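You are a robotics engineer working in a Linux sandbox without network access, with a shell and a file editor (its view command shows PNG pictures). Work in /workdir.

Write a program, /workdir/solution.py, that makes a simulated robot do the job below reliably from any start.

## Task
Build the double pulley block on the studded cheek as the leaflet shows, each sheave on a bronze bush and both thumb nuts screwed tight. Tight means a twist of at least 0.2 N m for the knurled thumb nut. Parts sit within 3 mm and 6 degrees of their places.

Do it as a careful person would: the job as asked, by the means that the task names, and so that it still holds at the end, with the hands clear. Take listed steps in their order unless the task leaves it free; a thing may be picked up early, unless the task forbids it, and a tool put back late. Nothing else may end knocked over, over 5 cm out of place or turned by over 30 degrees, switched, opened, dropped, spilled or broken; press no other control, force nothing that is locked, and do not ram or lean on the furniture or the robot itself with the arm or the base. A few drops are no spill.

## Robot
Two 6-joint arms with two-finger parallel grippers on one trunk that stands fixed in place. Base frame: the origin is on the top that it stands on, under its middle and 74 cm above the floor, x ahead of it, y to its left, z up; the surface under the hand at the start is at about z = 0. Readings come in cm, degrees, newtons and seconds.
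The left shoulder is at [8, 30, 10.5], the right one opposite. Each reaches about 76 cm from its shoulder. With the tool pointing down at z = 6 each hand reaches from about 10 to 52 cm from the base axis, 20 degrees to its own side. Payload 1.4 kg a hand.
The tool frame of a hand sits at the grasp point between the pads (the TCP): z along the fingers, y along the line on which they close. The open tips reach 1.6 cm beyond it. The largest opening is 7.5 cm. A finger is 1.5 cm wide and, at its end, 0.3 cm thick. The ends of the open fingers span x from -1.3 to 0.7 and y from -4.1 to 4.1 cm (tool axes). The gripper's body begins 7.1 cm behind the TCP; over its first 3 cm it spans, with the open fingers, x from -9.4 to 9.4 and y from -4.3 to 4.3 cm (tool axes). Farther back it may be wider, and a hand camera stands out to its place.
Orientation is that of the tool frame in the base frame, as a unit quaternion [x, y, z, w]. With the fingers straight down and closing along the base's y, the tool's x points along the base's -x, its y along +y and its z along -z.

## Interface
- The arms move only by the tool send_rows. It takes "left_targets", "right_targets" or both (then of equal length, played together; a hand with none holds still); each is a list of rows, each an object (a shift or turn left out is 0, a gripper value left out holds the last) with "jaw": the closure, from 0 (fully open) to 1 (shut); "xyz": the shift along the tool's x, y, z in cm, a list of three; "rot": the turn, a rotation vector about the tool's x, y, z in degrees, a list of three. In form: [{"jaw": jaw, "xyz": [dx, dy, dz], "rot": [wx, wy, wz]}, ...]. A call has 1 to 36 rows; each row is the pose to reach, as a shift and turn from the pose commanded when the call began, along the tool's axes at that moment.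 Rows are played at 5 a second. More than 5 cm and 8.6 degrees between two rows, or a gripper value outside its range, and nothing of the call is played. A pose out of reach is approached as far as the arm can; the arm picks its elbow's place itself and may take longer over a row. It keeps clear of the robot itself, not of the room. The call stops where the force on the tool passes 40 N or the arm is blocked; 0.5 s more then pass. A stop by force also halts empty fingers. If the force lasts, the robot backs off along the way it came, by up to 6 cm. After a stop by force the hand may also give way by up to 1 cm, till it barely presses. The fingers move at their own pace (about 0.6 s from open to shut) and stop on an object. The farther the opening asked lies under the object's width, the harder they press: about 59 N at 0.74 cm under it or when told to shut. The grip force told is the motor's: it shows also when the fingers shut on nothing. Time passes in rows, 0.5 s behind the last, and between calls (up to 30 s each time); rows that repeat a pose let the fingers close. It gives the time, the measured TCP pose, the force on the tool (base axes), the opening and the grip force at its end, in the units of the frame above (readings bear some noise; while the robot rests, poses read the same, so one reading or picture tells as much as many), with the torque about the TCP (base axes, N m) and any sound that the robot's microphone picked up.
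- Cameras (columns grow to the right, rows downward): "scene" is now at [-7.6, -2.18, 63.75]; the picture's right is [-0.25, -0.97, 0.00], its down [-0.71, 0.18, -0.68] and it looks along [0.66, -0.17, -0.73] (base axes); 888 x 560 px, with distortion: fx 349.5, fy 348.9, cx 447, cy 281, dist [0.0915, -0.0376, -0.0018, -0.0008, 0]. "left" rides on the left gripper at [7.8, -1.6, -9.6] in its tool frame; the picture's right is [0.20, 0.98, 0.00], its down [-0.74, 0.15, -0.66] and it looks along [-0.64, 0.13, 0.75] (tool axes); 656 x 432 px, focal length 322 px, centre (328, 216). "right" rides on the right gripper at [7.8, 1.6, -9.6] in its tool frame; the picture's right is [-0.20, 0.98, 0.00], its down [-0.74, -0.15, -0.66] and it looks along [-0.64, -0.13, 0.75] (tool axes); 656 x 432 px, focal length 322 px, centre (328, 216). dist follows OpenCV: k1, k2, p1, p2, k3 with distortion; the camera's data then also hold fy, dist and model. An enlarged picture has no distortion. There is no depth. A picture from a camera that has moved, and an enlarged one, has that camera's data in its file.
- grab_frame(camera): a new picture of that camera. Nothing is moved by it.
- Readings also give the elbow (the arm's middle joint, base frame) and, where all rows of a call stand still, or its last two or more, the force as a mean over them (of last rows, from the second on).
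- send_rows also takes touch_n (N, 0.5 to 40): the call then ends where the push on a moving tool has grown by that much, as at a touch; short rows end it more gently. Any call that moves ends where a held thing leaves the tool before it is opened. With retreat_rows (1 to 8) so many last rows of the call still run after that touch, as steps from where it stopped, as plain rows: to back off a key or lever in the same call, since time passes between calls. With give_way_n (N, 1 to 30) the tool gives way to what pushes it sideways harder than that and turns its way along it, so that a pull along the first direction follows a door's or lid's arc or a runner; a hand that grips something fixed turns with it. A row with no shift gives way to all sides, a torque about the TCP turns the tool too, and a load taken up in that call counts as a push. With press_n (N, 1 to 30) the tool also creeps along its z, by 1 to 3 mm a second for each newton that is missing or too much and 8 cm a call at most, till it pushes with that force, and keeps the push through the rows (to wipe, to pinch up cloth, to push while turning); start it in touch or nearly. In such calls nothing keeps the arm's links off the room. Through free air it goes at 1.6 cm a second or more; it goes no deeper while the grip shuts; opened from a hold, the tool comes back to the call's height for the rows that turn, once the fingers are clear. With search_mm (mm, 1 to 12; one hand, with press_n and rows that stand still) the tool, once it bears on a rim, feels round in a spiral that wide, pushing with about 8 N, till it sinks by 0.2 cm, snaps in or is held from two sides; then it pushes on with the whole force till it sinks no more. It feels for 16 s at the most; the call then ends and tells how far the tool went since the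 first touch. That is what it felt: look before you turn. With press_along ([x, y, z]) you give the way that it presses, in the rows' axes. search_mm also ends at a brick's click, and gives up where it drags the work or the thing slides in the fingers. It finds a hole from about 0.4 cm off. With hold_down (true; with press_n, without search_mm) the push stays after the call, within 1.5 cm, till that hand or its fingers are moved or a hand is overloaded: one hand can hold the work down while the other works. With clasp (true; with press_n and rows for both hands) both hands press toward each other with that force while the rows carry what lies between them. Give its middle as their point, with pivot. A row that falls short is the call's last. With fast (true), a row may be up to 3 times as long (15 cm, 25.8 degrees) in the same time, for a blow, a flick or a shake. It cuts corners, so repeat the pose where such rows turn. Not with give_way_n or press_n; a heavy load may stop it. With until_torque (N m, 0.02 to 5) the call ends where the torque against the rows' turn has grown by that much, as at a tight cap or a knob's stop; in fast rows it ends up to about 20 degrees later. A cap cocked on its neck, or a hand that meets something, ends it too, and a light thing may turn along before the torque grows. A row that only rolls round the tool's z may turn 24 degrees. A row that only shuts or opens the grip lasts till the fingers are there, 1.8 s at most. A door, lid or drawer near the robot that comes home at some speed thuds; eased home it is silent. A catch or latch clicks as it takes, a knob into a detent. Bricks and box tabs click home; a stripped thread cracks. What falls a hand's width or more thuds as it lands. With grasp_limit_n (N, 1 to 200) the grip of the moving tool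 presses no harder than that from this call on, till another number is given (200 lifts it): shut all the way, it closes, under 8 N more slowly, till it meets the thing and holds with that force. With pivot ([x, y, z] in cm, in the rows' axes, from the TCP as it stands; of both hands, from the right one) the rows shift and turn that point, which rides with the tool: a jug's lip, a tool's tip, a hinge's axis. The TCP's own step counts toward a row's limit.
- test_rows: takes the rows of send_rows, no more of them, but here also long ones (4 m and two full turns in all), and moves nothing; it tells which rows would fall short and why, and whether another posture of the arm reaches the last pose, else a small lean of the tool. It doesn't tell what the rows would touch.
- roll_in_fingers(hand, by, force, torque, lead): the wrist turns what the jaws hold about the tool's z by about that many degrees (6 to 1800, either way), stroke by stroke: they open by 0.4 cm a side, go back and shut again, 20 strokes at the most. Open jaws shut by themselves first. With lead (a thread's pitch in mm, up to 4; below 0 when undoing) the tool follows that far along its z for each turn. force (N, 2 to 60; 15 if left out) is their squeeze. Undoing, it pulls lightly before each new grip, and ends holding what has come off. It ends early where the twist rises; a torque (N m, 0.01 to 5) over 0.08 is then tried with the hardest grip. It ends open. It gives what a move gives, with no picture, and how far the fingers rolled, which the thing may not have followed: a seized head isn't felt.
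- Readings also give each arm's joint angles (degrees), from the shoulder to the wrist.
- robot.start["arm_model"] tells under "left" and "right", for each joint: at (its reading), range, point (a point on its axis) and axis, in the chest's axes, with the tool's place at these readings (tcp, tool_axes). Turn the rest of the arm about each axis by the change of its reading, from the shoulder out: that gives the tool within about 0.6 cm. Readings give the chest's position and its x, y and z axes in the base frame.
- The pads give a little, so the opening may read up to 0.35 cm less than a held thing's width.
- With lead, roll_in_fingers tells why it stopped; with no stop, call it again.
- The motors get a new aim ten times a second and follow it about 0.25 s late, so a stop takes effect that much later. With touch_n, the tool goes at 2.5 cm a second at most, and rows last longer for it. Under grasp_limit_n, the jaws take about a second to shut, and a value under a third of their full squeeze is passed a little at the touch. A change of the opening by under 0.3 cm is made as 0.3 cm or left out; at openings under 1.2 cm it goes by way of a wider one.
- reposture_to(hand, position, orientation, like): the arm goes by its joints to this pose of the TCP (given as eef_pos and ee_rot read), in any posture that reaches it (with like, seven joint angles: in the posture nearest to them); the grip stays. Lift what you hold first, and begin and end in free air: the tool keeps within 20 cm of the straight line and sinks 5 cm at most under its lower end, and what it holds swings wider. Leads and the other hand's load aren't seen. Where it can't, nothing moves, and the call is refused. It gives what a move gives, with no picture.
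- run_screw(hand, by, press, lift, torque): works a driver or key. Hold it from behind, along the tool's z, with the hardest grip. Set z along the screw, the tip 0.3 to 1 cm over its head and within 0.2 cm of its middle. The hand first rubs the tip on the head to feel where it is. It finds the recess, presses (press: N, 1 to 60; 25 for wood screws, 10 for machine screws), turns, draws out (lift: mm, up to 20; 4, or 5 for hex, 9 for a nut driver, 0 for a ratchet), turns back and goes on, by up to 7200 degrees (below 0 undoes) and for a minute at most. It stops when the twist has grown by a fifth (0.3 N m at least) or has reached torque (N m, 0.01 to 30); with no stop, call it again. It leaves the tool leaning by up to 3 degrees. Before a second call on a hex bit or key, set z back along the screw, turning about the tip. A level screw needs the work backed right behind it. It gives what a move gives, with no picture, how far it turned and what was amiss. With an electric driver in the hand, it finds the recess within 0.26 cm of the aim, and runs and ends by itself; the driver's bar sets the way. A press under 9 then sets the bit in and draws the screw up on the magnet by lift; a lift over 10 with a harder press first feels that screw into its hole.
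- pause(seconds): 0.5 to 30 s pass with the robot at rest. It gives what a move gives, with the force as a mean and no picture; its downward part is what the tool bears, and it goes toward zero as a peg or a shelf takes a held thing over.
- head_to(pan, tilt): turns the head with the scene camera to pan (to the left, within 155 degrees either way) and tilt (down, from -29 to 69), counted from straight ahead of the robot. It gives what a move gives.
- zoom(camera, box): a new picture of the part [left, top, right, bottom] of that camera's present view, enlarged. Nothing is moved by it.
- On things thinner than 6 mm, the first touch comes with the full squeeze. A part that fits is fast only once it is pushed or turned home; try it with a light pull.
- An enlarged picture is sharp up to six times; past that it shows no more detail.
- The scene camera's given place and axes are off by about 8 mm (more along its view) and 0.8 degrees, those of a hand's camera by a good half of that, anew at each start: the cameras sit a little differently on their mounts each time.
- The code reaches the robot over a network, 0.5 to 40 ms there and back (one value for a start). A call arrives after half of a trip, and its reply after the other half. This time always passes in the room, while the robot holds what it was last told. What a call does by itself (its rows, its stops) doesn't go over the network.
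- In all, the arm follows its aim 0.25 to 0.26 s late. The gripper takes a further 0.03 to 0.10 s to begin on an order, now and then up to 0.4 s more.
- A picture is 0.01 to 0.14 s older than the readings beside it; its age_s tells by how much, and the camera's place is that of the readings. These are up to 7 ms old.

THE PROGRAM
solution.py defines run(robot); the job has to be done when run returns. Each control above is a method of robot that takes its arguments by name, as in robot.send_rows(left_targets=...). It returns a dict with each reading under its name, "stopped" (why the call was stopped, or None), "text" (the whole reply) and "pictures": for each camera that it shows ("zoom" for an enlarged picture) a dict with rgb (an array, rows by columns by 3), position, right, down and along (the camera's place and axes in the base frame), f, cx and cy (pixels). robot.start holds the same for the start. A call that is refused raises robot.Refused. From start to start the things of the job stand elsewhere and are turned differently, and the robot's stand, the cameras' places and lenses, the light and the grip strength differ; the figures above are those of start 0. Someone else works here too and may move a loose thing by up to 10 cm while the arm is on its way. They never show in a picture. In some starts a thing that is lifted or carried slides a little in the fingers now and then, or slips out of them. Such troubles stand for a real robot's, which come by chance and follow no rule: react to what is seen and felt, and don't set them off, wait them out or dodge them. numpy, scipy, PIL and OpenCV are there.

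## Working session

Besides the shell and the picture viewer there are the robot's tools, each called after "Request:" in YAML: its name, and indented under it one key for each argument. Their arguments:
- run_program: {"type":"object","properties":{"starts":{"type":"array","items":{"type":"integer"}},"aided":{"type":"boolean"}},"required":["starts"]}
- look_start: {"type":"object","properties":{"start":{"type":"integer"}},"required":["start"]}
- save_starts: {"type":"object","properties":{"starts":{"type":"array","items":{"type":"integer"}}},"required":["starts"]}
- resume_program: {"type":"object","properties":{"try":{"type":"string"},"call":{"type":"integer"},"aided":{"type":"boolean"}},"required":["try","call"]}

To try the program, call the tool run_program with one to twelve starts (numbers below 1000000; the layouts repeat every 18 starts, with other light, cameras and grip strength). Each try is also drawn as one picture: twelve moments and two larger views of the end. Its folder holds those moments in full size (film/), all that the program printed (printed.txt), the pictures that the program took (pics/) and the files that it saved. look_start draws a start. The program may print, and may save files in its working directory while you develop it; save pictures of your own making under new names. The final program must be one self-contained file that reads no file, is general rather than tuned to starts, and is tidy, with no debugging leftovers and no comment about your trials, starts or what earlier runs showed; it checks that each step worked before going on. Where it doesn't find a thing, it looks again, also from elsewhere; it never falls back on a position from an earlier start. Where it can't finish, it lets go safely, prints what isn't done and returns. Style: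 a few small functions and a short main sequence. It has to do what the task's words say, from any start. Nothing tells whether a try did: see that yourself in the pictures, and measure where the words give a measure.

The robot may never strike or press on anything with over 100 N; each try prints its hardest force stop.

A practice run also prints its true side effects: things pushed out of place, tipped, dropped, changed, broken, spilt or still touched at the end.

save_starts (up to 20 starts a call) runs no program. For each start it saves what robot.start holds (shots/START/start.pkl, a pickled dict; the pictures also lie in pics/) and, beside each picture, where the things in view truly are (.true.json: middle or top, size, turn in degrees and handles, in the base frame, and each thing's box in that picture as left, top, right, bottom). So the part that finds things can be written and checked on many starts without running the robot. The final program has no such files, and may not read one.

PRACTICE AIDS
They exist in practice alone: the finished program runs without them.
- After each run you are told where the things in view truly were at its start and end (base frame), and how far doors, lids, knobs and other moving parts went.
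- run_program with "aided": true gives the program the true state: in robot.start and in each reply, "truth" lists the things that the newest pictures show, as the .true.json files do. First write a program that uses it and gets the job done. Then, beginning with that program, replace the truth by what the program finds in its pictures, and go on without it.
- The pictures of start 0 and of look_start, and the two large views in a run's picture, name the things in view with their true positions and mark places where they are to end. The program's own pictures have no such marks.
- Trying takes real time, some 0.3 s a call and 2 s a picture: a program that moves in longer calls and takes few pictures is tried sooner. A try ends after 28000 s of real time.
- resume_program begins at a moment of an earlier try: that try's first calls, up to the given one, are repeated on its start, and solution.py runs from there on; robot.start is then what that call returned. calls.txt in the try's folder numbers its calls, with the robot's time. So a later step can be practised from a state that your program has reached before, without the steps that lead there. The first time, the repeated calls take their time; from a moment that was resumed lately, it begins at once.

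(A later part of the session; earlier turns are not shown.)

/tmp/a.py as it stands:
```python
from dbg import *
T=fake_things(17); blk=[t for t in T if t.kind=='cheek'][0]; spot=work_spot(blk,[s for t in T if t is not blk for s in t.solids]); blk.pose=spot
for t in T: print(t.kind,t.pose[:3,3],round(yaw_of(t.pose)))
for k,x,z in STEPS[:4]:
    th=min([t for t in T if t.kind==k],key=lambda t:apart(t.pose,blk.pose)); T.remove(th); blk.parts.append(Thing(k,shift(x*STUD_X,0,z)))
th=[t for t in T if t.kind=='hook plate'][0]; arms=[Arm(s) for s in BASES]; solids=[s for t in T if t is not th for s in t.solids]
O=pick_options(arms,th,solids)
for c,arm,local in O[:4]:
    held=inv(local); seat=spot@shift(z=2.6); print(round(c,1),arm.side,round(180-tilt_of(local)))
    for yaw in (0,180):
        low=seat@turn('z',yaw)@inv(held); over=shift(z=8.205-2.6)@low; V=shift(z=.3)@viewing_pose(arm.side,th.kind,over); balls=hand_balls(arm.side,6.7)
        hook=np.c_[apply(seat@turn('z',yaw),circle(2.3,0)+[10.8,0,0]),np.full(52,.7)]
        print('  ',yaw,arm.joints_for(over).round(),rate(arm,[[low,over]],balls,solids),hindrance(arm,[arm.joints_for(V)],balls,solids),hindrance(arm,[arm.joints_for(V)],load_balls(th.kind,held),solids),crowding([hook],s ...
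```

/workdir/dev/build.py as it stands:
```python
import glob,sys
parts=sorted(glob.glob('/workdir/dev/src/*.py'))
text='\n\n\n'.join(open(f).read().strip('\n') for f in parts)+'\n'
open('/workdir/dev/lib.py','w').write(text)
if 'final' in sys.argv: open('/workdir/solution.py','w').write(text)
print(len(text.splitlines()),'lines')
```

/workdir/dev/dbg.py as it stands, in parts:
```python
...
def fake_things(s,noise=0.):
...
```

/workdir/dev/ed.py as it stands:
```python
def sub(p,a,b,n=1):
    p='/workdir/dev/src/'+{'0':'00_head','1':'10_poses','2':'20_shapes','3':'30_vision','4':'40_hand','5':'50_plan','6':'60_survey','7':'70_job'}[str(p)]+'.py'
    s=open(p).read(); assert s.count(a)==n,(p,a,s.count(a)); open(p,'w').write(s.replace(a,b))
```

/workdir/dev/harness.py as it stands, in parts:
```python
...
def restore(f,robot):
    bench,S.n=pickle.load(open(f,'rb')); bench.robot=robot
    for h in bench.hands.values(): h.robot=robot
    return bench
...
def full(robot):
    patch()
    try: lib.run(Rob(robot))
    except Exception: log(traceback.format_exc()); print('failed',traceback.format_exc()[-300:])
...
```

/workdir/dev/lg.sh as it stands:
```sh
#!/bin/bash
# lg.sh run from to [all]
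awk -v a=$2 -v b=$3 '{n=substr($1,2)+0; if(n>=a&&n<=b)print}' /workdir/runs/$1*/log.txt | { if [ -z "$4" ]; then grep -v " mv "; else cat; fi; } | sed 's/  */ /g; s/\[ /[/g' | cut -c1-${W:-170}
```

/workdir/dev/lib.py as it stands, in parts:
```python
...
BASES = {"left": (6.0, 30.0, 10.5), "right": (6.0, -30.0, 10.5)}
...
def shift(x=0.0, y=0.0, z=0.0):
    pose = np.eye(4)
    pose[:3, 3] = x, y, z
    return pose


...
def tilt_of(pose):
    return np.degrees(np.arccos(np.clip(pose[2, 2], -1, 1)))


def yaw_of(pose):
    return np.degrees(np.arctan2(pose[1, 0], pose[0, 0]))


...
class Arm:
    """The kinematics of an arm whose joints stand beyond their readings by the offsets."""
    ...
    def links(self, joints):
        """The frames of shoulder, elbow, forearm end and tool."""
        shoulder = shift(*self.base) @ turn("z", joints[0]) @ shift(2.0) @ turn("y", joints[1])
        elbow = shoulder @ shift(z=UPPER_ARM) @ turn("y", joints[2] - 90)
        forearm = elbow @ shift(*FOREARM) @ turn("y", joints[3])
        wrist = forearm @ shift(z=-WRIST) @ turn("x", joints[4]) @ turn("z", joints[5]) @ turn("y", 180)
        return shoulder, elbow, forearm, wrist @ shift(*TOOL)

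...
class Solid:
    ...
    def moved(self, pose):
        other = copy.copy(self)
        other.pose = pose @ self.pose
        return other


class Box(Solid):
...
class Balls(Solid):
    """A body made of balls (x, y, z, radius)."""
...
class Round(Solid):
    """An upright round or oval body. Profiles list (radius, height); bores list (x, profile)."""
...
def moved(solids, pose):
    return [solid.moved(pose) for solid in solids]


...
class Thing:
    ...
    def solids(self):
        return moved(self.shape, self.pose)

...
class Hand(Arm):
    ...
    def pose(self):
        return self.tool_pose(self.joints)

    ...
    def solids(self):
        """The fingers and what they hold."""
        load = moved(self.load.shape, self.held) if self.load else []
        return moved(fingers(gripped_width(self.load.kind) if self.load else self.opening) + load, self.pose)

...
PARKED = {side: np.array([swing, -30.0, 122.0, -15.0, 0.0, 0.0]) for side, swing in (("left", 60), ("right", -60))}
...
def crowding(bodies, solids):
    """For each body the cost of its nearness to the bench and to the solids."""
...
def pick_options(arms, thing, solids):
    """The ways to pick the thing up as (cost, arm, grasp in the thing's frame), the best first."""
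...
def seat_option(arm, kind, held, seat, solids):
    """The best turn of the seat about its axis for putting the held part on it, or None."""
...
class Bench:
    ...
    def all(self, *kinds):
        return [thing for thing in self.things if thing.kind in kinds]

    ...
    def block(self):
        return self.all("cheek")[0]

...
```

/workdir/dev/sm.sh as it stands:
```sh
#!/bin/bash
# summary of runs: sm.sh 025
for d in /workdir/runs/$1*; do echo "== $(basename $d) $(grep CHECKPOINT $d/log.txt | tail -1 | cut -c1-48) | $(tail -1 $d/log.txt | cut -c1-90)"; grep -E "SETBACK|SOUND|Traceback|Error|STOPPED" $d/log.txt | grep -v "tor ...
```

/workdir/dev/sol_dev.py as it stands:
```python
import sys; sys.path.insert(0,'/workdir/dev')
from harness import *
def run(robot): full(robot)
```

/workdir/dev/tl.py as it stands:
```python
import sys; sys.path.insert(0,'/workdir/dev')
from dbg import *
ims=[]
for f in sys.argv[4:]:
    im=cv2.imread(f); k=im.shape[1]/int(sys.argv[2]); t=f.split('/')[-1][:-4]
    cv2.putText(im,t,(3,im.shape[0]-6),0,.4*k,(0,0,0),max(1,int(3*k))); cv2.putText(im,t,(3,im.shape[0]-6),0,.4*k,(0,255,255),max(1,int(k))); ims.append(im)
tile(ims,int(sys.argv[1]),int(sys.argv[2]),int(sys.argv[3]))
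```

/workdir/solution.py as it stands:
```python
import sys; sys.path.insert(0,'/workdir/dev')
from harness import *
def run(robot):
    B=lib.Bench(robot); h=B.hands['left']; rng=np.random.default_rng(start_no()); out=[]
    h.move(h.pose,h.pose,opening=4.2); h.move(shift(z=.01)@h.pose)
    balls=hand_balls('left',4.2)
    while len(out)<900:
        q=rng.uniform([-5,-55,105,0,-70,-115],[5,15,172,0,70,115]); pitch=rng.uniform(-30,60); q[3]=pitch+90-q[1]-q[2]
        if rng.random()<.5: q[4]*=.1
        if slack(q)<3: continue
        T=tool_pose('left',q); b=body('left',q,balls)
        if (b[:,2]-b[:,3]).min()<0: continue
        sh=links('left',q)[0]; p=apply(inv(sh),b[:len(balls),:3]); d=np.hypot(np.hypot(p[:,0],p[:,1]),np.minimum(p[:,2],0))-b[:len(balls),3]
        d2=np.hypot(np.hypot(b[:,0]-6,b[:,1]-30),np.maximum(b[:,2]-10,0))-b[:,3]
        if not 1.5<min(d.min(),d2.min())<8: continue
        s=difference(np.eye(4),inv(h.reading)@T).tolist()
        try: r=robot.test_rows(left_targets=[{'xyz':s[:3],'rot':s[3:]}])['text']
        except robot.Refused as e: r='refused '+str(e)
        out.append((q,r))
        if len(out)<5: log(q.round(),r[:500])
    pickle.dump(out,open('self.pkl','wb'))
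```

```bash
cd /workdir; export OMP_NUM_THREADS=1 PYTHONPATH=dev:$PYTHONPATH; python3 /tmp/a.py
```

```text
bush [24.4 -8.3  0. ] 54
bush [32.2 11.2  0. ] -45
hook plate [ 50.22 -26.92   1.8 ] -45
rack [ 50.22 -26.92   0.  ] -45
nut [ 16.1 -15.8   0. ] 143
nut [31.6  3.   0. ] -70
leaflet [51.2   6.26  0.  ] -44
sheave [11.2 -0.9  0. ] 27
sheave [32.4 -9.   0. ] -26
spacer [ 4.5 12.2  0. ] -81
spacer [6.4 3.6 0. ] 161
spacer [21.8 13.   0. ] -91
spacer [22.1 -0.4  0. ] 83
cheek [17.5  7.5  0. ] 150
washer [41.4  3.2  2.2] -45
washer [45.6 -1.1  2.2] -45
top cheek [ 57.3 -20.9   1.8] -45
stand [43.56  1.12  0.  ] -44
pole [0. 0. 0.] 0
3.3 right 0
   0 [ 79.  30.  73. -13.   0.  71.] [inf] [inf] [inf] [1.3] [10.15 16.36  8.91]
   180 [ 67.  25.  80. -15.  -0. -97.] [inf] [0.] [0.] [0.07] [24.85 -1.36  8.91]
3.6 right 6
   0 [ 76.  28.  75. -15.   6.  74.] [inf] [inf] [inf] [1.3] [10.15 16.36  8.91]
   180 [  69.   26.   78.  -13.   -6. -100.] [inf] [0.01] [0.] [0.07] [24.85 -1.36  8.91]
4.3 right 12
   0 [ 74.  26.  77. -17.  12.  76.] [inf] [inf] [inf] [1.3] [10.15 16.36  8.91]
   180 [  72.   28.   76.  -11.  -12. -102.] [inf] [0.35] [0.] [0.07] [24.85 -1.36  8.91]
4.9 right 18
   0 [ 71.  25.  79. -18.  18.  78.] [inf] [inf] [inf] [1.3] [10.15 16.36  8.91]
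   180 [  75.   29.   73.   -8.  -17. -106.] [inf] [1.35] [1.35] [0.07] [24.85 -1.36  8.91]
```

```bash
cd /workdir; export PYTHONPATH=dev:$PYTHONPATH OMP_NUM_THREADS=1; python3 - <<'E'
from ed import sub
sub(5,'''def hindrance(arm, postures, balls, solids):
    """For each posture the cost of coming near the solids, the arm itself or the other arm's parking place."""
    x, y, _ = arm.base
    robot = [Round([(5.5, 0), (5.5, 14)]).moved(shift(x, y)), Box([-17, -17, 0], [7, 17, 50]).moved(shift(x, -y))]
''','''@functools.lru_cache(maxsize=None)
def robot_solids(side):
    """The arms' feet, and the other arm as it is parked."""
    other = Arm("left" if side == "right" else "right")
    shoulder, elbow, forearm, tool = (link[:3, 3] for link in other.links(PARKED[other.side]))
    line = np.vstack([np.linspace(a, b, 8) for a, b in ((shoulder, elbow), (elbow, forearm), (forearm, tool))])
    feet = [Round([(5.5, 0), (5.5, 14)]).moved(shift(x, y)) for x, y, _ in BASES.values()]
    return feet + [Balls(np.c_[line, np.full(len(line), 7.0)])]


def hindrance(arm, postures, balls, solids):
    """For each posture the cost of coming near the solids, the arm itself or the other arm's parking place."""
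''')
sub(5,'crowding(bodies, solids + robot) +','crowding(bodies, solids + robot_solids(arm.side)) +')
E
python3 dev/build.py; python3 /tmp/a.py | tail -12 | head -3;  (python3 dev/t25.py -2.5 17 9 15 > /tmp/o1 2>&1 & python3 dev/t25.py 2.5 17 9 15 > /tmp/o2 2>&1; wait); cat /tmp/o1 /tmp/o2
```

```text
1435 lines
3.3 right 0
   0 [ 79.  30.  73. -13.   0.  71.] [0.74] [0.] [0.] [1.3] [10.15 16.36  8.91]
   180 [ 67.  25.  80. -15.  -0. -97.] [0.79] [0.] [0.] [0.07] [24.85 -1.36  8.91]
17 (18,8,150) chR buL shL spL spL hoR/6 buR shR spR spL toR/24 waL waR/12 nuL nuR Tl200/55 Tr200/65 28s
9 (18,-9,15) chR buR shL spR spR hoR/12 buR shR spR spR toR/24 waR waR nuR nuR/47 Tl200/55 Tr90/75 31s
15 (18,3,105) chR buR shL spL spL hoR buR shL spL spR toR waR waR nuL nuR Tl200/65 Tr80/65 23s
17 (18,8,150) chR buL shL spL spL hoR buR shR spR spL toR/24 waL waR nuL nuR Tl200/55 Tr200/65 30s
9 (18,-9,15) chR buR shL spR spR hoR/12 buR shR spR spR toR/24 waR waR nuR nuR/47 Tl200/55 Tr70/25 32s
15 (18,3,105) chR buR shL spL spL hoR buR shL spL spR toR waR waR nuL nuR Tl200/65 Tr80/65 24s
```

```bash
cd /workdir; cp dev/sol_dev.py solution.py
```

```text
(no output)
```

Request:
run_program:
  starts: [36,38,44,50,51,52]
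  aided: true

```text
start 36: the program ran to its end; ended at 1312 s after 837 calls; force stops 0; side effects: none; picture: runs/028_start36/film.png
truly, at the start (base frame, cm): studded cheek middle [29.1, -0.1, 3.9], turned 178.0 degrees; hook plate middle [31.5, -37.9, 2.2], turned -90.0 degrees; top cheek middle [40.7, -35.3, 2.2], turned -90.0 degrees; bronze bush middle [19.9, -7.0, 0.9], turned 19.0 degrees; rope sheave middle [38.5, -13.8, 0.8], turned -9.0 degrees; steel spacer middle [51.5, -24.3, 0.9], turned -141.0 degrees; steel spacer middle [25.6, 9.7, 0.9], turned 48.0 degrees; bronze bush middle [51.7, 5.1, 0.9], turned 147.0 degrees; rope sheave middle [42.2, 29.6, 0.8], turned -131.0 degrees; steel spacer middle [42.1, 3.0, 0.9], turned -108.0 degrees; steel spacer middle [36.2, -7.0, 0.9], turned 90.0 degrees; thick washer middle [46.5, -7.0, 2.3], turned -90.0 degrees; thick washer middle [47.1, -10.9, 0.9], turned -89.0 degrees; knurled thumb nut middle [20.9, -14.1, 0.6], turned -69.0 degrees; knurled thumb nut middle [42.5, -23.1, 0.6], turned 21.0 degrees; pulley leaflet middle [65.8, -8.9, 13.3], turned -90.0 degrees
truly, at the end (base frame, cm): studded cheek middle [18.5, 3.1, 3.9], turned 79.0 degrees; hook plate middle [19.1, 6.4, 3.0], turned 80.0 degrees; top cheek middle [18.5, 3.0, 5.6], turned 80.0 degrees; rope sheave middle [18.5, 3.2, 1.6], turned 41.0 degrees; bronze bush middle [18.5, 3.1, 4.3], turned 98.0 degrees; rope sheave middle [18.5, 3.1, 4.2], turned 129.0 degrees; thick washer middle [19.4, 7.7, 6.1], turned -79.0 degrees; knurled thumb nut middle [17.7, -1.5, 6.8], turned -102.0 degrees; knurled thumb nut middle [19.4, 7.7, 6.8], turned -32.0 degrees
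[537] Setback: the cheek is not where it was
[570] Setback: the cheek is not where it was
[602] Setback: the cheek is not where it was
[837] The block is built and both nuts are tight.

start 38: the program ran to its end; ended at 1188 s after 792 calls; force stops 0; side effects: none; picture: runs/028_start38/film.png
truly, at the start (base frame, cm): studded cheek middle [27.9, -1.2, 3.9], turned 144.0 degrees; hook plate middle [59.7, -36.4, 2.2], turned -45.0 degrees; top cheek middle [64.3, -28.0, 2.2], turned -45.0 degrees; bronze bush middle [40.6, -13.3, 0.9], turned -36.0 degrees; rope sheave middle [47.6, -17.1, 0.8], turned 114.0 degrees; steel spacer middle [35.7, -25.9, 0.9], turned -11.0 degrees; steel spacer middle [19.9, 6.9, 0.9], turned 149.0 degrees; bronze bush middle [8.4, 1.4, 0.9], turned 166.0 degrees; rope sheave middle [32.5, 10.3, 0.8], turned -126.0 degrees; steel spacer middle [50.3, 0.0, 0.9], turned 179.0 degrees; steel spacer middle [44.1, -1.0, 0.9], turned 102.0 degrees; thick washer middle [49.2, -5.5, 0.9], turned -41.0 degrees; thick washer middle [52.7, -8.1, 2.3], turned -45.0 degrees; knurled thumb nut middle [22.3, -21.0, 0.6], turned -71.0 degrees; knurled thumb nut middle [50.2, -25.5, 0.6], turned 65.0 degrees; pulley leaflet middle [62.2, 7.4, 13.3], turned -43.0 degrees
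truly, at the end (base frame, cm): studded cheek middle [15.0, -6.9, 3.9], turned -154.0 degrees; hook plate middle [11.9, -8.3, 3.0], turned -155.0 degrees; top cheek middle [14.9, -6.9, 5.6], turned -155.0 degrees; rope sheave middle [15.0, -6.8, 4.2], turned -110.0 degrees; steel spacer middle [19.2, -4.8, 1.7], turned -65.0 degrees; steel spacer middle [19.2, -4.8, 4.3], turned -33.0 degrees; thick washer middle [19.3, -4.9, 6.1], turned 96.0 degrees; thick washer middle [10.7, -8.9, 6.1], turned 98.0 degrees; knurled thumb nut middle [19.2, -4.8, 6.8], turned 82.0 degrees; knurled thumb nut middle [10.8, -8.9, 7.6], turned -58.0 degrees
[631] Setback: the cheek is not where it was
[667] Setback: the cheek is not where it was
[698] Setback: the cheek is not where it was
[728] Setback: the cheek is not where it was
[759] Setback: the cheek is not where it was
[790] Setback: the cheek is not where it was
[792] Not done: tightening a nut, tightening a nut

start 44: the program ran to its end; ended at 778 s after 610 calls; force stops 0; side effects: none; picture: runs/028_start44/film.png
truly, at the start (base frame, cm): studded cheek middle [41.9, -24.2, 3.9], turned 59.0 degrees; hook plate middle [59.7, -36.4, 2.2], turned -45.0 degrees; top cheek middle [64.0, -28.9, 2.2], turned -44.0 degrees; bronze bush middle [34.7, -15.6, 0.9], turned 104.0 degrees; rope sheave middle [14.8, 1.3, 0.8], turned -123.0 degrees; steel spacer middle [39.2, -8.7, 0.9], turned 91.0 degrees; steel spacer middle [38.0, -1.1, 0.9], turned 113.0 degrees; bronze bush middle [50.6, -17.3, 0.9], turned 172.0 degrees; rope sheave middle [23.2, 15.6, 0.8], turned -80.0 degrees; steel spacer middle [41.2, -12.6, 0.9], turned 138.0 degrees; steel spacer middle [14.1, 21.7, 0.9], turned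 -10.0 degrees; thick washer middle [52.7, -8.1, 2.3], turned -45.0 degrees; knurled thumb nut middle [31.5, -9.7, 0.6], turned 156.0 degrees; knurled thumb nut middle [52.1, -44.7, 0.6], turned 136.0 degrees; pulley leaflet middle [64.3, 6.0, 13.3], turned -46.0 degrees
truly, at the end (base frame, cm): studded cheek middle [25.3, -0.1, 3.9], turned 90.0 degrees; hook plate middle [25.3, 3.4, 3.0], turned 90.0 degrees; top cheek middle [25.3, 0.0, 5.6], turned 90.0 degrees; rope sheave middle [25.2, 0.0, 1.6], turned -131.0 degrees; rope sheave middle [25.2, 0.0, 4.2], turned -99.0 degrees; thick washer middle [49.7, -4.6, 1.6], turned -50.0 degrees; thick washer middle [52.7, -8.1, 2.3], turned -45.0 degrees; knurled thumb nut middle [31.5, -9.7, 0.6], turned 156.0 degrees; knurled thumb nut middle [52.1, -44.7, 0.6], turned 136.0 degrees
[256] Setback: the bush is not where it was
[472] Setback: there is no way to grip the washer
[501] Setback: there is no way to grip the washer
[529] Setback: there is no way to grip the washer
[556] Setback: there is no way to grip the washer
[583] Setback: there is no way to grip the washer
[610] Setback: there is no way to grip the washer
[610] Not done: putting on a washer, putting on a washer, putting on a nut, putting on a nut, tightening a nut, tightening a nut

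start 50: the program ran to its end; ended at 1754 s after 1472 calls; force stops 0; side effects: none; picture: runs/028_start50/film.png
truly, at the start (base frame, cm): studded cheek middle [3.3, -51.5, 3.9], turned 156.0 degrees; hook plate middle [27.6, -62.9, 2.2], turned -93.0 degrees; top cheek middle [35.7, -60.3, 2.2], turned -90.0 degrees; bronze bush middle [39.9, -19.8, 0.9], turned 167.0 degrees; rope sheave middle [13.8, -39.7, 0.8], turned -28.0 degrees; steel spacer middle [21.0, -19.6, 0.9], turned -21.0 degrees; steel spacer middle [15.8, -17.8, 0.9], turned 103.0 degrees; bronze bush middle [14.1, -13.4, 0.9], turned 77.0 degrees; rope sheave middle [54.3, -11.6, 0.8], turned 11.0 degrees; steel spacer middle [42.6, 3.1, 0.9], turned 176.0 degrees; steel spacer middle [33.6, -9.9, 0.9], turned 131.0 degrees; thick washer middle [41.7, -33.4, 1.6], turned -107.0 degrees; thick washer middle [41.5, -38.0, 2.3], turned -90.0 degrees; knurled thumb nut middle [20.0, -57.8, 0.6], turned 180.0 degrees; knurled thumb nut middle [34.4, -45.7, 0.6], turned 44.0 degrees; pulley leaflet middle [60.7, -42.5, 13.3], turned -89.0 degrees
truly, at the end (base frame, cm): studded cheek middle [18.4, -1.0, 3.9], turned -91.0 degrees; hook plate middle [18.5, 2.4, 3.0], turned 89.0 degrees; top cheek middle [35.7, -60.3, 2.2], turned -90.0 degrees; bronze bush middle [18.5, -0.9, 4.3], turned 154.0 degrees; rope sheave middle [13.8, -39.7, 0.8], turned -28.0 degrees; steel spacer middle [21.0, -19.6, 0.9], turned -21.0 degrees; rope sheave middle [18.5, -1.0, 1.6], turned -22.0 degrees; steel spacer middle [42.6, 3.1, 0.9], turned 176.0 degrees; thick washer middle [41.7, -33.4, 1.6], turned -107.0 degrees; thick washer middle [41.5, -38.0, 2.3], turned -90.0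 degrees; knurled thumb nut middle [20.0, -57.8, 0.6], turned 180.0 degrees; knurled thumb nut middle [34.4, -45.7, 0.6], turned 44.0 degrees
[464] Setback: no sheave is to be seen
[666] Setback: no sheave is to be seen
[869] Setback: no sheave is to be seen
[1069] Setback: no sheave is to be seen
[1270] Setback: no sheave is to be seen
[1471] Setback: no sheave is to be seen
[1472] Not done: putting on a sheave, putting on a spacer, putting on a spacer, putting on a top cheek, putting on a washer, putting on a washer, putting on a nut, putting on a nut, tightening a nut, tightening a nut

start 51: the program ran to its end; ended at 1206 s after 792 calls; force stops 0; side effects: none; picture: runs/028_start51/film.png
truly, at the start (base frame, cm): studded cheek middle [30.5, -10.1, 3.9], turned -87.0 degrees; hook plate middle [31.5, -37.9, 2.2], turned -90.0 degrees; top cheek middle [40.7, -35.3, 2.2], turned -90.0 degrees; bronze bush middle [19.7, -8.8, 0.9], turned -69.0 degrees; rope sheave middle [40.4, 4.8, 0.8], turned 114.0 degrees; steel spacer middle [38.8, -4.4, 0.9], turned 103.0 degrees; steel spacer middle [32.2, 10.2, 0.9], turned -52.0 degrees; bronze bush middle [19.4, -14.8, 0.9], turned -2.0 degrees; rope sheave middle [48.9, 15.0, 0.8], turned -53.0 degrees; steel spacer middle [23.1, 10.0, 0.9], turned 12.0 degrees; steel spacer middle [36.3, 13.8, 0.9], turned 156.0 degrees; thick washer middle [46.5, -7.0, 2.3], turned -90.0 degrees; thick washer middle [46.5, -13.0, 2.3], turned -90.0 degrees; knurled thumb nut middle [33.8, 0.6, 0.6], turned -178.0 degrees; knurled thumb nut middle [47.8, -30.3, 0.6], turned 115.0 degrees; pulley leaflet middle [65.5, -10.1, 13.3], turned -89.0 degrees
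truly, at the end (base frame, cm): studded cheek middle [15.1, 2.5, 3.9], turned -98.0 degrees; hook plate middle [15.6, 5.9, 3.0], turned 82.0 degrees; top cheek middle [15.1, 2.5, 5.6], turned -98.0 degrees; rope sheave middle [15.2, 2.6, 1.6], turned -13.0 degrees; rope sheave middle [15.2, 2.5, 4.2], turned 129.0 degrees; steel spacer middle [14.5, -2.1, 4.3], turned 88.0 degrees; thick washer middle [15.8, 7.2, 6.1], turned 80.0 degrees; knurled thumb nut middle [14.5, -2.1, 6.8], turned 125.0 degrees; knurled thumb nut middle [15.8, 7.2, 6.8], turned -46.0 degrees
[792] The block is built and both nuts are tight.

start 52: the program ran to its end; ended at 1637 s after 1485 calls; force stops 0; side effects: none; picture: runs/028_start52/film.png
truly, at the start (base frame, cm): studded cheek middle [26.3, 14.3, 3.9], turned 60.0 degrees; hook plate middle [31.5, -37.9, 2.2], turned -90.0 degrees; top cheek middle [40.7, -35.3, 2.2], turned -90.0 degrees; bronze bush middle [62.5, 10.3, 0.9], turned 174.0 degrees; rope sheave middle [41.2, 11.8, 0.8], turned 43.0 degrees; steel spacer middle [47.9, 7.1, 0.9], turned -25.0 degrees; steel spacer middle [39.6, -16.0, 0.9], turned -115.0 degrees; bronze bush middle [41.1, -2.0, 0.9], turned -172.0 degrees; rope sheave middle [43.5, 20.5, 0.8], turned 9.0 degrees; steel spacer middle [13.4, -13.2, 0.9], turned -95.0 degrees; steel spacer middle [43.5, 26.4, 0.9], turned -138.0 degrees; thick washer middle [46.8, -9.1, 0.9], turned -92.0 degrees; thick washer middle [46.4, -13.0, 2.3], turned -89.0 degrees; knurled thumb nut middle [46.7, -46.2, 0.6], turned -104.0 degrees; knurled thumb nut middle [25.0, -17.2, 0.6], turned -82.0 degrees; pulley leaflet middle [62.9, -19.0, 13.3], turned -86.0 degrees
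truly, at the end (base frame, cm): studded cheek middle [19.9, -1.1, 3.9], turned 90.0 degrees; hook plate middle [19.8, 2.3, 3.0], turned 91.0 degrees; top cheek middle [40.7, -35.3, 2.2], turned -90.0 degrees; bronze bush middle [62.5, 10.3, 0.9], turned 174.0 degrees; rope sheave middle [19.9, -1.1, 1.6], turned -14.0 degrees; steel spacer middle [47.9, 7.1, 0.9], turned -25.0 degrees; rope sheave middle [43.5, 20.5, 0.8], turned 9.0 degrees; steel spacer middle [43.5, 26.4, 0.9], turned -138.0 degrees; thick washer middle [46.8, -9.1, 0.9], turned -92.0 degrees; thick washer middle [46.4, -13.0, 2.3], turned -89.0 degrees; knurled thumb nut middle [46.7, -46.2, 0.6], turned -104.0 degrees; knurled thumb nut middle [25.0, -17.2, 0.6], turned -82.0 degrees
[410] Setback: no bush is to be seen
[624] Setback: no bush is to be seen
[838] Setback: no bush is to be seen
[1053] Setback: no bush is to be seen
[1268] Setback: no bush is to be seen
[1484] Setback: no bush is to be seen
[1485] Not done: putting on a bush, putting on a sheave, putting on a spacer, putting on a spacer, putting on a top cheek, putting on a washer, putting on a washer, putting on a nut, putting on a nut, tightening a nut, tightening a nut
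```

```bash
cd /workdir; N=5 dev/sm.sh 028; W=130 dev/lg.sh 028_start38 560 640 | grep -v SORT | head -40; W=130 dev/lg.sh 028_start51 560 800 | grep -E "plan|stroke|see" | cut -c1-100 | head -50
```

```text
== 028_start36 [751 1104] CHECKPOINT 18 real 1413 cpu 279 [-0.  | [837 1312] PRINT The block is built and both nuts are tight.
[537 720] the cheek is not where it was < tighten steady sight
[570 774] the cheek is not where it was < tighten steady sight
[602 824] the cheek is not where it was < tighten steady sight
== 028_start38 [545 701] CHECKPOINT 17 real 751 cpu 155 [-0.    | [792 1188] PRINT Not done: tightening a nut, tightening a nut
[631 912] the cheek is not where it was < tighten sight
[667 971] the cheek is not where it was < tighten steady sight
[698 1020] the cheek is not where it was < tighten steady sight
[728 1072] the cheek is not where it was < tighten steady sight
[759 1124] the cheek is not where it was < tighten steady sight
== 028_start44 [472 652] CHECKPOINT 13 real 717 cpu 163 [-0.  - | [610 694] PRINT Not done: putting on a washer, putting on a washer, putting on a nut, putt
[256 362] the bush is not where it was < add_part pick sight
[472 652] there is no way to grip the washer < add_part pick choose_grasp
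[501 661] there is no way to grip the washer < add_part pick choose_grasp
[529 694] there is no way to grip the washer < add_part pick choose_grasp
[556 694] there is no way to grip the washer < add_part pick choose_grasp
== 028_start50 [464 647] CHECKPOINT 9 real 922 cpu 281 [-0.   0 | [1472 1754] PRINT Not done: putting on a sheave, putting on a spacer, putting on a spacer,
[464 647] no sheave is to be seen < add_part
[666 851] no sheave is to be seen < add_part
[869 1074] no sheave is to be seen < add_part
[1069 1293] no sheave is to be seen < add_part
[1270 1506] no sheave is to be seen < add_part
== 028_start51 [705 1003] CHECKPOINT 18 real 1177 cpu 190 [ 0.  | [792 1206] PRINT The block is built and both nuts are tight.
== 028_start52 [410 500] CHECKPOINT 8 real 655 cpu 170 [-0.  -0 | [1485 1637] PRINT Not done: putting on a bush, putting on a sheave, putting on a spacer, p
[410 500] no bush is to be seen < add_part
[624 710] no bush is to be seen < add_part
[838 931] no bush is to be seen < add_part
[1053 1156] no bush is to be seen < add_part
[1268 1373] no bush is to be seen < add_part
[565 753] stroke 182 (False,) z6.86
[566 753] see r cheek q0.70 [-0.36 0.04 0.08 0.05 0.05 -5.17] z0.02 tilt0.4 true[-0.21 -0.09] 
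[571 767] stroke 182 (False,) z6.88
[572 767] see r cheek q0.67 [0.07 -0.04 -0.01 -0.03 -0.08 -0.43] z0.01 tilt0.3 true[-0.28 -0.05] 
[577 781] stroke 181 (False,) z6.81
[578 781] see r cheek q0.67 [-0.1 0.06 -0.04 0.06 -0.01 0.2 ] z-0.03 tilt0.3 true[-0.17 -0.1 ] 
[583 795] stroke 182 (False,) z6.70
[584 795] see r cheek q0.68 [-0.24 0.03 0.04 -0.02 0.09 -3.34] z0.01 tilt0.4 true[-0.24 -0.14] 
[589 809] stroke 181 (False,) z6.68
[590 809] see r cheek q0.68 [-0.06 0.03 0.02 0.06 -0.06 -1.59] z0.03 tilt0.3 true[-0.27 -0.17] 
[595 822] stroke 183 (False,) z6.63
[596 822] see r cheek q0.73 [-0.1 0.03 -0.01 -0.03 -0.03 -1.45] z0.02 tilt0.3 true[-0.27 -0.09] 
[601 836] stroke 182 (False,) z6.56
[602 836] see r cheek q0.73 [0. -0.02 -0.01 0.01 0.04 -0.26] z0.01 tilt0.3 true[-0.27 -0.17] 
[607 850] stroke 182 (False,) z6.49
[608 850] see r cheek q0.68 [0.01 0.01 -0.02 0.16 0.02 -0.25] z-0.00 tilt0.4 true[-0.28 -0.08] 
[612 864] stroke 182 (False,) z6.40
[613 864] see r cheek q0.69 [-0.03 0.05 0. -0.02 -0.02 -0.06] z-0.00 tilt0.3 true[-0.25 -0.13] 
[618 877] stroke 181 (False,) z6.34
[619 877] see r cheek q0.70 [-0.22 -0.02 -0.01 -0.13 -0.02 -3.4 ] z-0.01 tilt0.3 true[-0.23 -0.12] 
[622 888] STOPPED send_rows stopped in row 25 (right hand): the torque grew by the amount asked; the commanded pose is now the mea
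[624 892] stroke 159 (True,) z6.28
[625 892] see r cheek q0.68 [-0.12 -0. 0.03 0.06 0.05 -4.56] z0.02 tilt0.3 true[-0.31 -0.11] 
[630 912] stroke 181 (False,) z6.28
[631 912] see r cheek q0.38 [0. 0. 0. 0. 0. 0.] z0.02 tilt0.3 true[-7.31 -6.01] 
[631 912] SETBACK the cheek is not where it was < attempt tighten sight
[560 732] see r cheek q0.56 [-0.07 -0.03 -0.03 0.04 0.05 -1.17] z0.11 tilt0.3 true[-1.27 -0.09] REL 
[563 735] see r cheek q0.53 [-0.04 -0.06 -0.01 0.02 -0.1 -0.2 ] z0.10 tilt0.2 true[-1.23 -0.04] REL 
[573 744] see r cheek q0.62 [-0.06 0. -0.06 -0.18 -0.23 0.39] z0.04 tilt0.1 true[-1.28 -0.02] 
[574 744] plan right 20 -100 lean55 [-111. -20. 157. -58. 54. -104.]
[579 767] see l cheek q0.62 [0.02 -0.02 0.01 -0.22 0.52 0.64] z0.06 tilt0.5 true[-1.3 -0. ] 
[584 780] see r cheek q0.65 [-0.04 0.21 0.02 0.27 -0.52 -0.16] z0.07 tilt0.1 true[-1.27 -0.21] 
[589 790] stroke 109 (False,) z7.05
[590 790] see r cheek q0.64 [-0.13 0.04 -0. -0.04 0.08 -0.14] z0.07 tilt0.1 true[-1.14 -0.25] 
[595 801] stroke 110 (False,) z7.01
[596 801] see r cheek q0.63 [0.07 -0.08 -0.01 -0.07 -0.05 -1.13] z0.06 tilt0.1 true[-1.31 -0.18] 
[600 810] stroke 108 (False,) z6.97
[601 810] see r cheek q0.63 [-0.03 0.05 0.01 0.14 -0.08 0.04] z0.08 tilt0.1 true[-1.28 -0.22] 
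[606 820] stroke 109 (False,) z6.94
[607 820] see r cheek q0.66 [0. -0.01 -0.02 -0.1 0.03 0.08] z0.05 tilt0.1 true[-1.28 -0.21] 
[611 830] stroke 109 (False,) z6.88
[612 830] see r cheek q0.63 [-0.03 0.03 0.04 0.21 0.06 -0.01] z0.09 tilt0.1 true[-1.26 -0.24] 
[616 840] stroke 109 (False,) z6.87
[617 840] see r cheek q0.63 [-0.01 -0.04 -0.02 -0.15 -0. -0.06] z0.08 tilt0.0 true[-1.25 -0.2 ] 
[622 850] stroke 109 (False,) z6.83
[623 850] see r cheek q0.63 [0.04 -0.08 0.02 0. 0.04 -0.58] z0.10 tilt0.0 true[-1.29 -0.11] 
[627 859] stroke 109 (False,) z6.81
[628 859] see r cheek q0.63 [-0.06 0.07 -0.03 0.09 -0.09 0.01] z0.07 tilt0.1 true[-1.23 -0.28] 
[633 869] stroke 109 (False,) z6.74
[634 869] see r cheek q0.64 [-0.01 0.01 0.01 0.01 -0.04 -0.24] z0.08 tilt0.1 true[-1.22 -0.29] 
[639 880] stroke 108 (False,) z6.71
[640 880] see r cheek q0.64 [-0.04 -0.04 -0.02 -0.09 0.09 -0.1 ] z0.06 tilt0.0 true[-1.18 -0.25] 
[644 889] stroke 108 (False,) z6.66
[645 889] see r cheek q0.64 [-0.03 0.05 -0. 0.13 0.09 -0.19] z0.06 tilt0.1 true[-1.15 -0.3 ] 
[649 899] stroke 109 (False,) z6.61
[650 899] see r cheek q0.65 [0.03 -0.07 0.01 -0.04 -0.14 0.1 ] z0.07 tilt0.1 true[-1.19 -0.23] 
[654 909] stroke 108 (False,) z6.59
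[655 909] see r cheek q0.62 [0.01 -0.02 0.01 0.01 0.13 -0.94] z0.09 tilt0.1 true[-1.29 -0.21] 
[660 919] stroke 109 (False,) z6.56
[661 919] see r cheek q0.63 [-0.01 0.03 -0.03 0.07 -0.16 -0.38] z0.06 tilt0.2 true[-1.29 -0.24] 
[666 930] stroke 109 (False,) z6.49
[667 930] see r cheek q0.61 [-0.06 0. 0.02 0.07 0.04 0.03] z0.08 tilt0.2 true[-1.23 -0.24] 
[671 940] stroke 108 (False,) z6.47
[672 940] see r cheek q0.64 [0.09 -0.08 -0. -0.13 -0.1 -0.51] z0.08 tilt0.2 true[-1.32 -0.26] 
[677 950] stroke 109 (False,) z6.44
[678 950] see r cheek q0.65 [0.03 0.02 -0. -0.02 0.05 -0.17] z0.07 tilt0.1 true[-1.35 -0.27] 
[684 961] stroke 109 (False,) z6.40
[685 961] see r cheek q0.63 [-0.03 -0.02 -0.02 -0.04 0.07 -0.34] z0.05 tilt0.1 true[-1.32 -0.25] 
[690 969] stroke 26 (True,) z6.34
[691 969] see r cheek q0.63 [-0.24 0.06 0.05 0.13 0.01 -3.35] z0.10 tilt0.2 true[-1.18 -0.21] 
[696 977] stroke 18 (True,) z6.37
[698 978] see r cheek q0.64 [-0.21 -0.19 0.03 -0.26 0.02 -5.65] z0.14 tilt0.1 true[-1.27 -0.12] 
[705 1003] plan left 100 -100 lean75 [45. -26. 168. -121. 45. 16.]
[707 1011] see r cheek q0.61 [-0.06 0.45 0.02 0.35 0.24 0.3 ] z0.16 tilt0.3 true[-1.21 -0.57] 
[715 1024] see l cheek q0.65 [0.1 -0.32 -0.34 -0.4 -0.15 -0.28] z-0.18 tilt0.2 true[-1.31 -0.25] 
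[722 1039] stroke 178 (False,) z6.81
```

```bash
cd /workdir; W=130 dev/lg.sh 028_start38 540 560 all | grep -v SORT | head -24;  W=150 dev/lg.sh 028_start38 619 632 all | head -20; ls runs/028_start38/film; python3 dev/tl.py 3 500 330 runs/028_start38/d0{550,555,560,601,602,619,625,631,667}.jpg 2>&1 | tail -1;  ls runs/028_start38/d05[4-6]*
```

```text
[540 698] glance q0.56 [0.08 -0.05] off [-4.66 -0.07 7.99] REL r nut 0.00 -0.02 -0.01
[541 699] mv r 1 [26.06 2.94 8.76] miss [0.07 -0.01 0.09 -0.18 -0.22 -0.1 ] F [1.3, 1.8, 1.6] Mz -0.01 op 2.43 thread_on
[542 700] mv r 2 [26.07 2.93 8.77] miss [0.01 -0.01 0.01 -0. 0. 0. ] F [-0.6, -1.1, -1.0] Mz 0.0 op 3.43 let_go
[543 701] mv r 1 [26.04 2.95 10.72] miss [-0.03 0.02 0.01 0.14 -0.08 -0. ] F [-2.1, -2.5, -1.9] Mz -0.05 op 3.43 lift
[544 701] see r cheek q0.65 [-0.06 0.01 -0.07 0.22 0.3 0.1 ] z-0.01 tilt0.3 true[-0.45 -0.04] 
[545 701] seat nut q0.68 dz 0.01
[545 701] CHECKPOINT 17 real 751 cpu 155 [-0. 0.1 0.4 -1.8 1. -0.7] [-0. 0. -0. 0.5 -1.9 0.8] [-0.2 -0.3]
[545 701] STEP 17 tightening a nut
[545 701] plan right 100 -100 lean55 [-23. 7. 134. -62. -54. 103.]
[547 713] mv r 33 [13.46 -42.23 14.35] miss [-0.08 0.11 0.25 -0.15 0.11 -0.3 ] F [1.5, -0.8, 1.5] Mz -0.04 op 3.43 drive
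[549 722] mv l 38 [26.76 3.89 11.33] miss [0.52 0.21 0.11 0.01 -0.76 0.96] F [-5.8, -1.1, 0.0] Mz 0.03 op 4.19 drive
[550 723] mv l 1 [26.23 3.67 11.21] miss [-0.01 -0.01 -0. 0.02 -0.05 -0.17] F [-0.1, -0.1, 0.1] Mz 0.07 op 4.19 settle
[551 723] see l cheek q0.54 [-0.14 -0.16 -0.34 0.22 0.38 1.22] z-0.35 tilt0.8 true[-0.31 0.12] 
[552 726] mv l 1 [25.96 3.51 10.32] miss [-0.1 -0.04 -0.06 -0.11 0.52 -0.38] F [-0.1, 1.4, 0.4] Mz -0.03 op 4.19 settle
[553 727] mv l 1 [26. 3.49 8.2 ] miss [-0.05 -0.07 0.32 -0.37 -0.07 -0.15] F [-0.4, 0.4, 1.0] Mz 0.02 op 4.19 steady
[554 728] mv l 1 [25.96 3.59 7.82] miss [-0.1 0.04 -0.06 0.05 0.07 0.22] F [-5.1, -0.3, -0.5] Mz 0.0 op 4.19 settle
[555 729] mv l 2 [25.94 3.55 7.7 ] miss [-0.01 -0.04 -0.12 0.16 0.13 -0.08] F [-1.5, 0.2, -0.5] Mz -0.02 op 2.89 steady
[557 737] mv r 37 [21.27 -5.4 11.05] miss [-0.05 -0.02 0.1 0.34 -0.18 -0.21] F [0.5, 1.9, 2.6] Mz -0.04 op 4.21 drive
[558 737] see r cheek q0.65 [-0.04 0.17 0.28 -0.55 -0.35 -0.8 ] z-0.07 tilt0.3 true[-0.27 -0.05] 
[559 740] mv r 1 [21.12 -5.28 10.79] miss [-0.05 -0.16 -0.27 -0.42 0.09 -0.02] F [-1.2, -2.9, -1.5] Mz -0.05 op 4.21 settle
[560 741] mv r 1 [21.22 -4.88 8.92] miss [0.05 0.24 0.16 -0.11 -0.09 0.11] F [1.3, 2.8, 1.2] Mz 0.06 op 4.21 settle
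[619 877] see r cheek q0.70 [-0.22 -0.02 -0.01 -0.13 -0.02 -3.4 ] z-0.01 tilt0.3 true[-0.23 -0.12] 
[620 880] mv r 1 [19.12 -4.17 8.25] miss [0.01 0.01 0.04 -0.02 -0.02 0.1 ] F [1.3, 2.4, 0.8] Mz -0.01 op 4.16 settle
[621 881] mv r 2 [19.06 -4.23 8.22] miss [-0.06 -0.06 -0.03 -0.23 0.03 0.12] F [1.8, 1.1, 0.8] Mz -0.01 op 2.32 stroke
[622 888] STOPPED send_rows stopped in row 25 (right hand): the torque grew by the amount asked; the commanded pose is now the measured one
[622 888] mv r 27 [19.05 -4.12 8.13] miss [-0.05 0.07 -0.05 0.02 -0.75 24.61] F [-1.1, -1.2, 0.2] Mz -0.06 op 2.3 stroke
[623 890] mv r 2 [19.08 -4.13 8.13] miss [0.03 -0.01 -0. 0.01 0.12 0.34] F [0.1, -0.3, -0.3] Mz -0.01 op 4.21 stroke
[624 892] mv r 11 [19.22 -4.25 8.21] miss [0.11 -0.07 0.02 -0.15 -0.12 -0.35] F [1.7, 5.6, 1.1] Mz -0.06 op 4.21 stroke
[624 892] stroke 159 (True,) z6.28
[625 892] see r cheek q0.68 [-0.12 -0. 0.03 0.06 0.05 -4.56] z0.02 tilt0.3 true[-0.31 -0.11] 
[626 895] mv r 1 [18.83 -4.01 8.11] miss [0.1 -0.09 -0.09 -0.01 -0.03 -0.21] F [1.2, 1.1, 0.4] Mz -0.05 op 4.21 settle
[627 896] mv r 2 [18.79 -3.98 8.12] miss [-0.04 0.03 0.01 -0.14 -0.09 0.7 ] F [0.9, 0.8, 0.0] Mz 0.08 op 2.35 stroke
[628 908] mv r 27 [19.4 -4.72 8.11] miss [0.67 -0.81 -0.07 -2.2 -2.54 2.02] F [6.9, 4.2, 3.8] Mz 0.43 op 2.32 stroke
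[629 908] mv r 2 [19.31 -4.78 8.11] miss [-0.09 -0.06 -0. -0.01 0.37 0.14] F [-0.1, 0.3, 0.0] Mz 0.04 op 4.24 stroke
[630 912] mv r 13 [18.78 -3.73 8.21] miss [0.05 0.18 0.03 0.07 -0.4 -0.69] F [2.8, 6.8, 1.3] Mz -0.07 op 4.24 stroke
[630 912] stroke 181 (False,) z6.28
[631 912] see r cheek q0.38 [0. 0. 0. 0. 0. 0.] z0.02 tilt0.3 true[-7.31 -6.01] 
[631 912] SETBACK the cheek is not where it was < attempt tighten sight
[632 915] mv r 1 [18.78 -3.9 10.51] miss [-0. -0.17 -0.2 -0.22 0.15 0.25] F [-0.9, -3.9, -1.9] Mz 0.02 op 4.24 lift
00_0s.png
01_70s.png
02_98s.png
03_155s.png
04_222s.png
05_310s.png
06_390s.png
07_546s.png
08_749s.png
09_935s.png
10_1032s.png
11_1188s.png
AttributeError: 'NoneType' object has no attribute 'shape'
runs/028_start38/d0540.jpg
runs/028_start38/d0544.jpg
runs/028_start38/d0545.jpg
runs/028_start38/d0551.jpg
runs/028_start38/d0558.jpg
runs/028_start38/d0566.jpg
```

```bash
cd /workdir; python3 dev/tl.py 3 500 330 runs/028_start38/d0{551,558,602,619,625,631}.jpg runs/028_start38/film/08_749s.png runs/028_start38/d0667.jpg runs/028_start36/d0537.jpg
```

```text
(no output)
```

View /tmp/m.png

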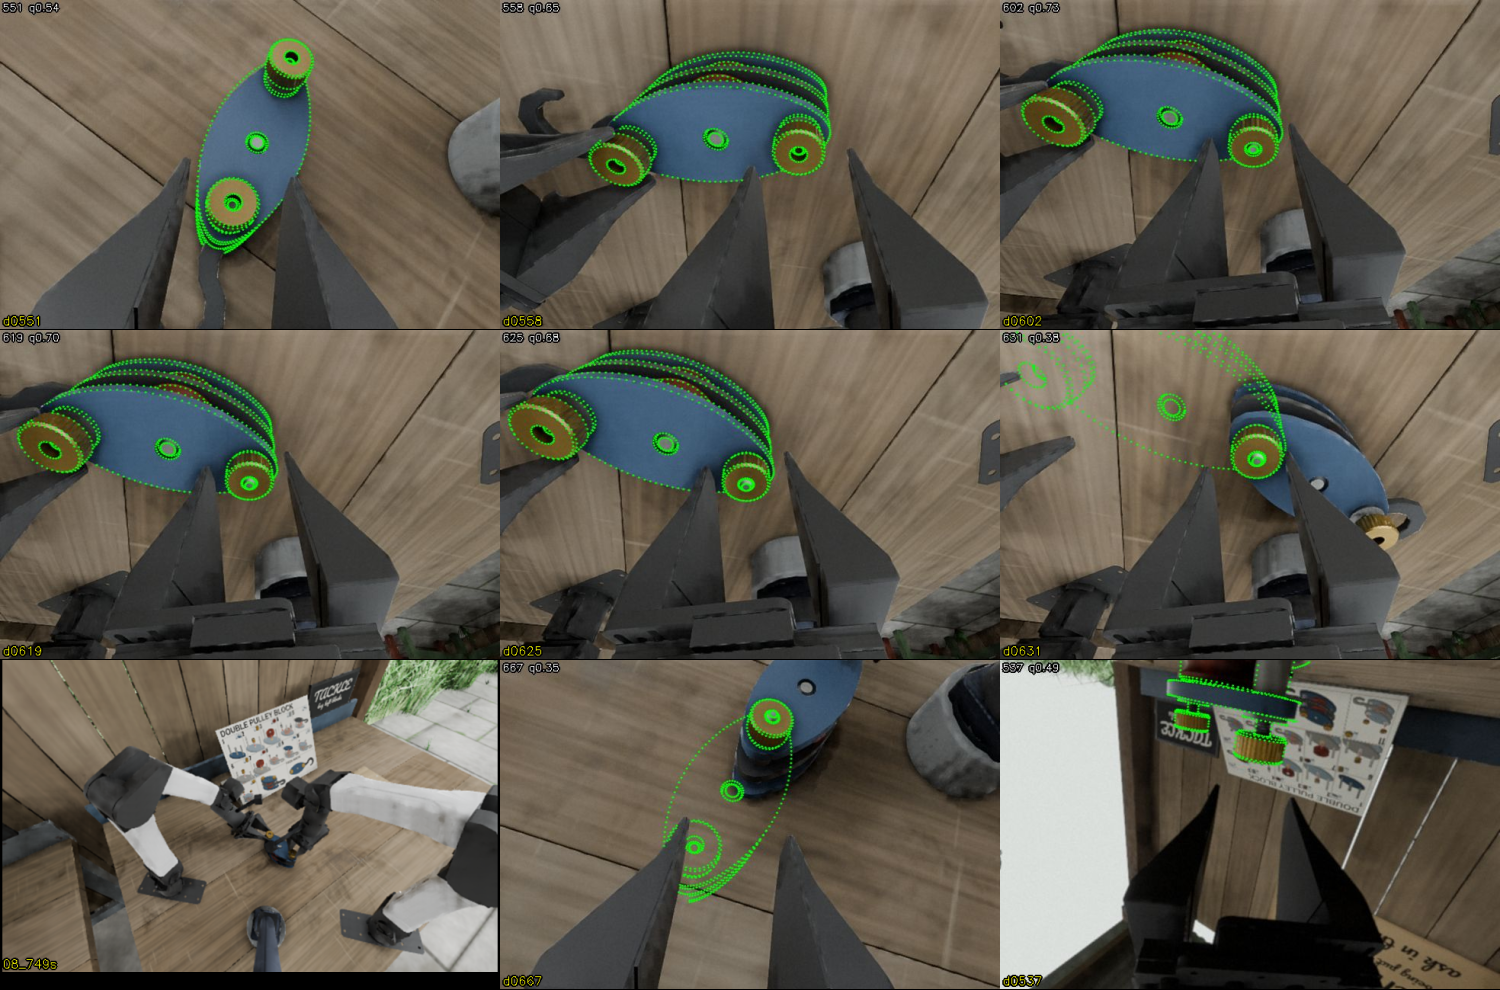

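```bash
cd /workdir; export PYTHONPATH=dev:$PYTHONPATH OMP_NUM_THREADS=1; cat > /tmp/a.py <<'E'
from harness import *
B=restore('/workdir/runs/028_start44/cp_13.pkl',None)
T=fake_things(8)
for t in B.things+T:
    if t.kind in('washer','leaflet','stand'): print(t.kind,t.pose[:3,3],round(yaw_of(t.pose)),round(tilt_of(t.pose)))
print([(h.offsets,h.base) for h in B.hands.values()])
for th in B.all('washer'):
    O=pick_options(B.hands.values(),th,B.solids(th)); print(len(O),[(round(c,1),a.side,round(180-tilt_of(l))) for c,a,l in O[:8]])
    for c,a,l in O[:3]: print(seat_option(a,'washer',inv(l),B.block.pose@shift(4.7,0,6),B.solids(th)))
    for skip in ('leaflet','stand','washer','rack'):
        O=pick_options(B.hands.values(),th,[s for t in B.things if t.kind!=skip and t is not th for s in t.solids]); print(skip,len(O),[(round(c,1),a.side,round(180-tilt_of(l))) for c,a,l in O[:4]])
E
python3 /tmp/a.py; W=300 dev/lg.sh 028_start44 0 610 | grep SORT | sed 's/.*SORT//' | grep -o "le([^)]*)\|wa([^)]*)[0-9]*\|st([^)]*)" | tr '\n' ' '; echo; W=100 dev/lg.sh 028_start50 0 230 all | grep drive; ls runs/028_start50/pics | wc -l
```

```text
leaflet [57.17 -0.8   0.  ] -44 0
stand [50.8 -6.2  0. ] -45 0
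washer [53.03 -8.34  2.2 ] 0 0
washer [49.83 -4.7   1.59] -19 43
leaflet [57.36 -0.7   0.  ] -46 0
washer [52.7 -8.1  2.2] -45 0
washer [ 55.96 -11.47   1.51] -46 44
stand [ 54.78 -10.26   0.  ] -46 0
[(array([-0.03, -0.01, -0.3 , -1.95,  2.64,  3.55]), array([ 5.46, 29.73, 10.5 ])), (array([-0.03, -0.19,  0.47,  0.87, -1.36, -2.44]), array([  6.54, -29.73,  10.5 ]))]
160 [(np.float64(3.7), 'right', 10), (np.float64(3.8), 'right', 10), (np.float64(4.3), 'right', 18), (np.float64(4.3), 'right', 18), (np.float64(4.3), 'right', 18), (np.float64(4.3), 'right', 18), (np.float64(4.4), 'right', 18), (np.float64(4.4), 'right', 18)]
150
280
340
leaflet 160 [(np.float64(3.7), 'right', 10), (np.float64(3.8), 'right', 10), (np.float64(4.3), 'right', 18), (np.float64(4.3), 'right', 18)]
stand 161 [(np.float64(2.8), 'right', 10), (np.float64(3.0), 'right', 10), (np.float64(3.4), 'right', 18), (np.float64(3.4), 'right', 18)]
washer 160 [(np.float64(3.7), 'right', 10), (np.float64(3.8), 'right', 10), (np.float64(4.3), 'right', 18), (np.float64(4.3), 'right', 18)]
rack 160 [(np.float64(3.7), 'right', 10), (np.float64(3.8), 'right', 10), (np.float64(4.3), 'right', 18), (np.float64(4.3), 'right', 18)]
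0 []
leaflet 0 []
stand 1 [(np.float64(9.5), 'right', 47)]
washer 0 []
rack 0 []
le(58,-1,0.0) st(52,-7,0.0) wa(54,-9,2.2)129 le(58,-1,0.0) st(52,-7,0.0) wa(51,-5,1.6 T43)132 wa(54,-9,2.2)129 le(57,-1,0.0) st(51,-6,0.0) wa(53,-8,2.2)128 wa(50,-5,1.6 T43)0 le(57,-1,0.0) st(51,-6,0.0) wa(53,-8,2.2)128 wa(50,-5,1.6 T43)0 le(57,-1,0.0) st(51,-6,0.0) wa(53,-8,2.2)128 wa(50,-5,1.6 T43)0 le(57,-1,0.0) st(51,-6,0.0) wa(53,-8,2.2)128 wa(50,-5,1.6 T43)0 le(57,-1,0.0) st(51,-6,0.0) wa(53,-8,2.2)128 wa(50,-5,1.6 T43)0 
2266
```

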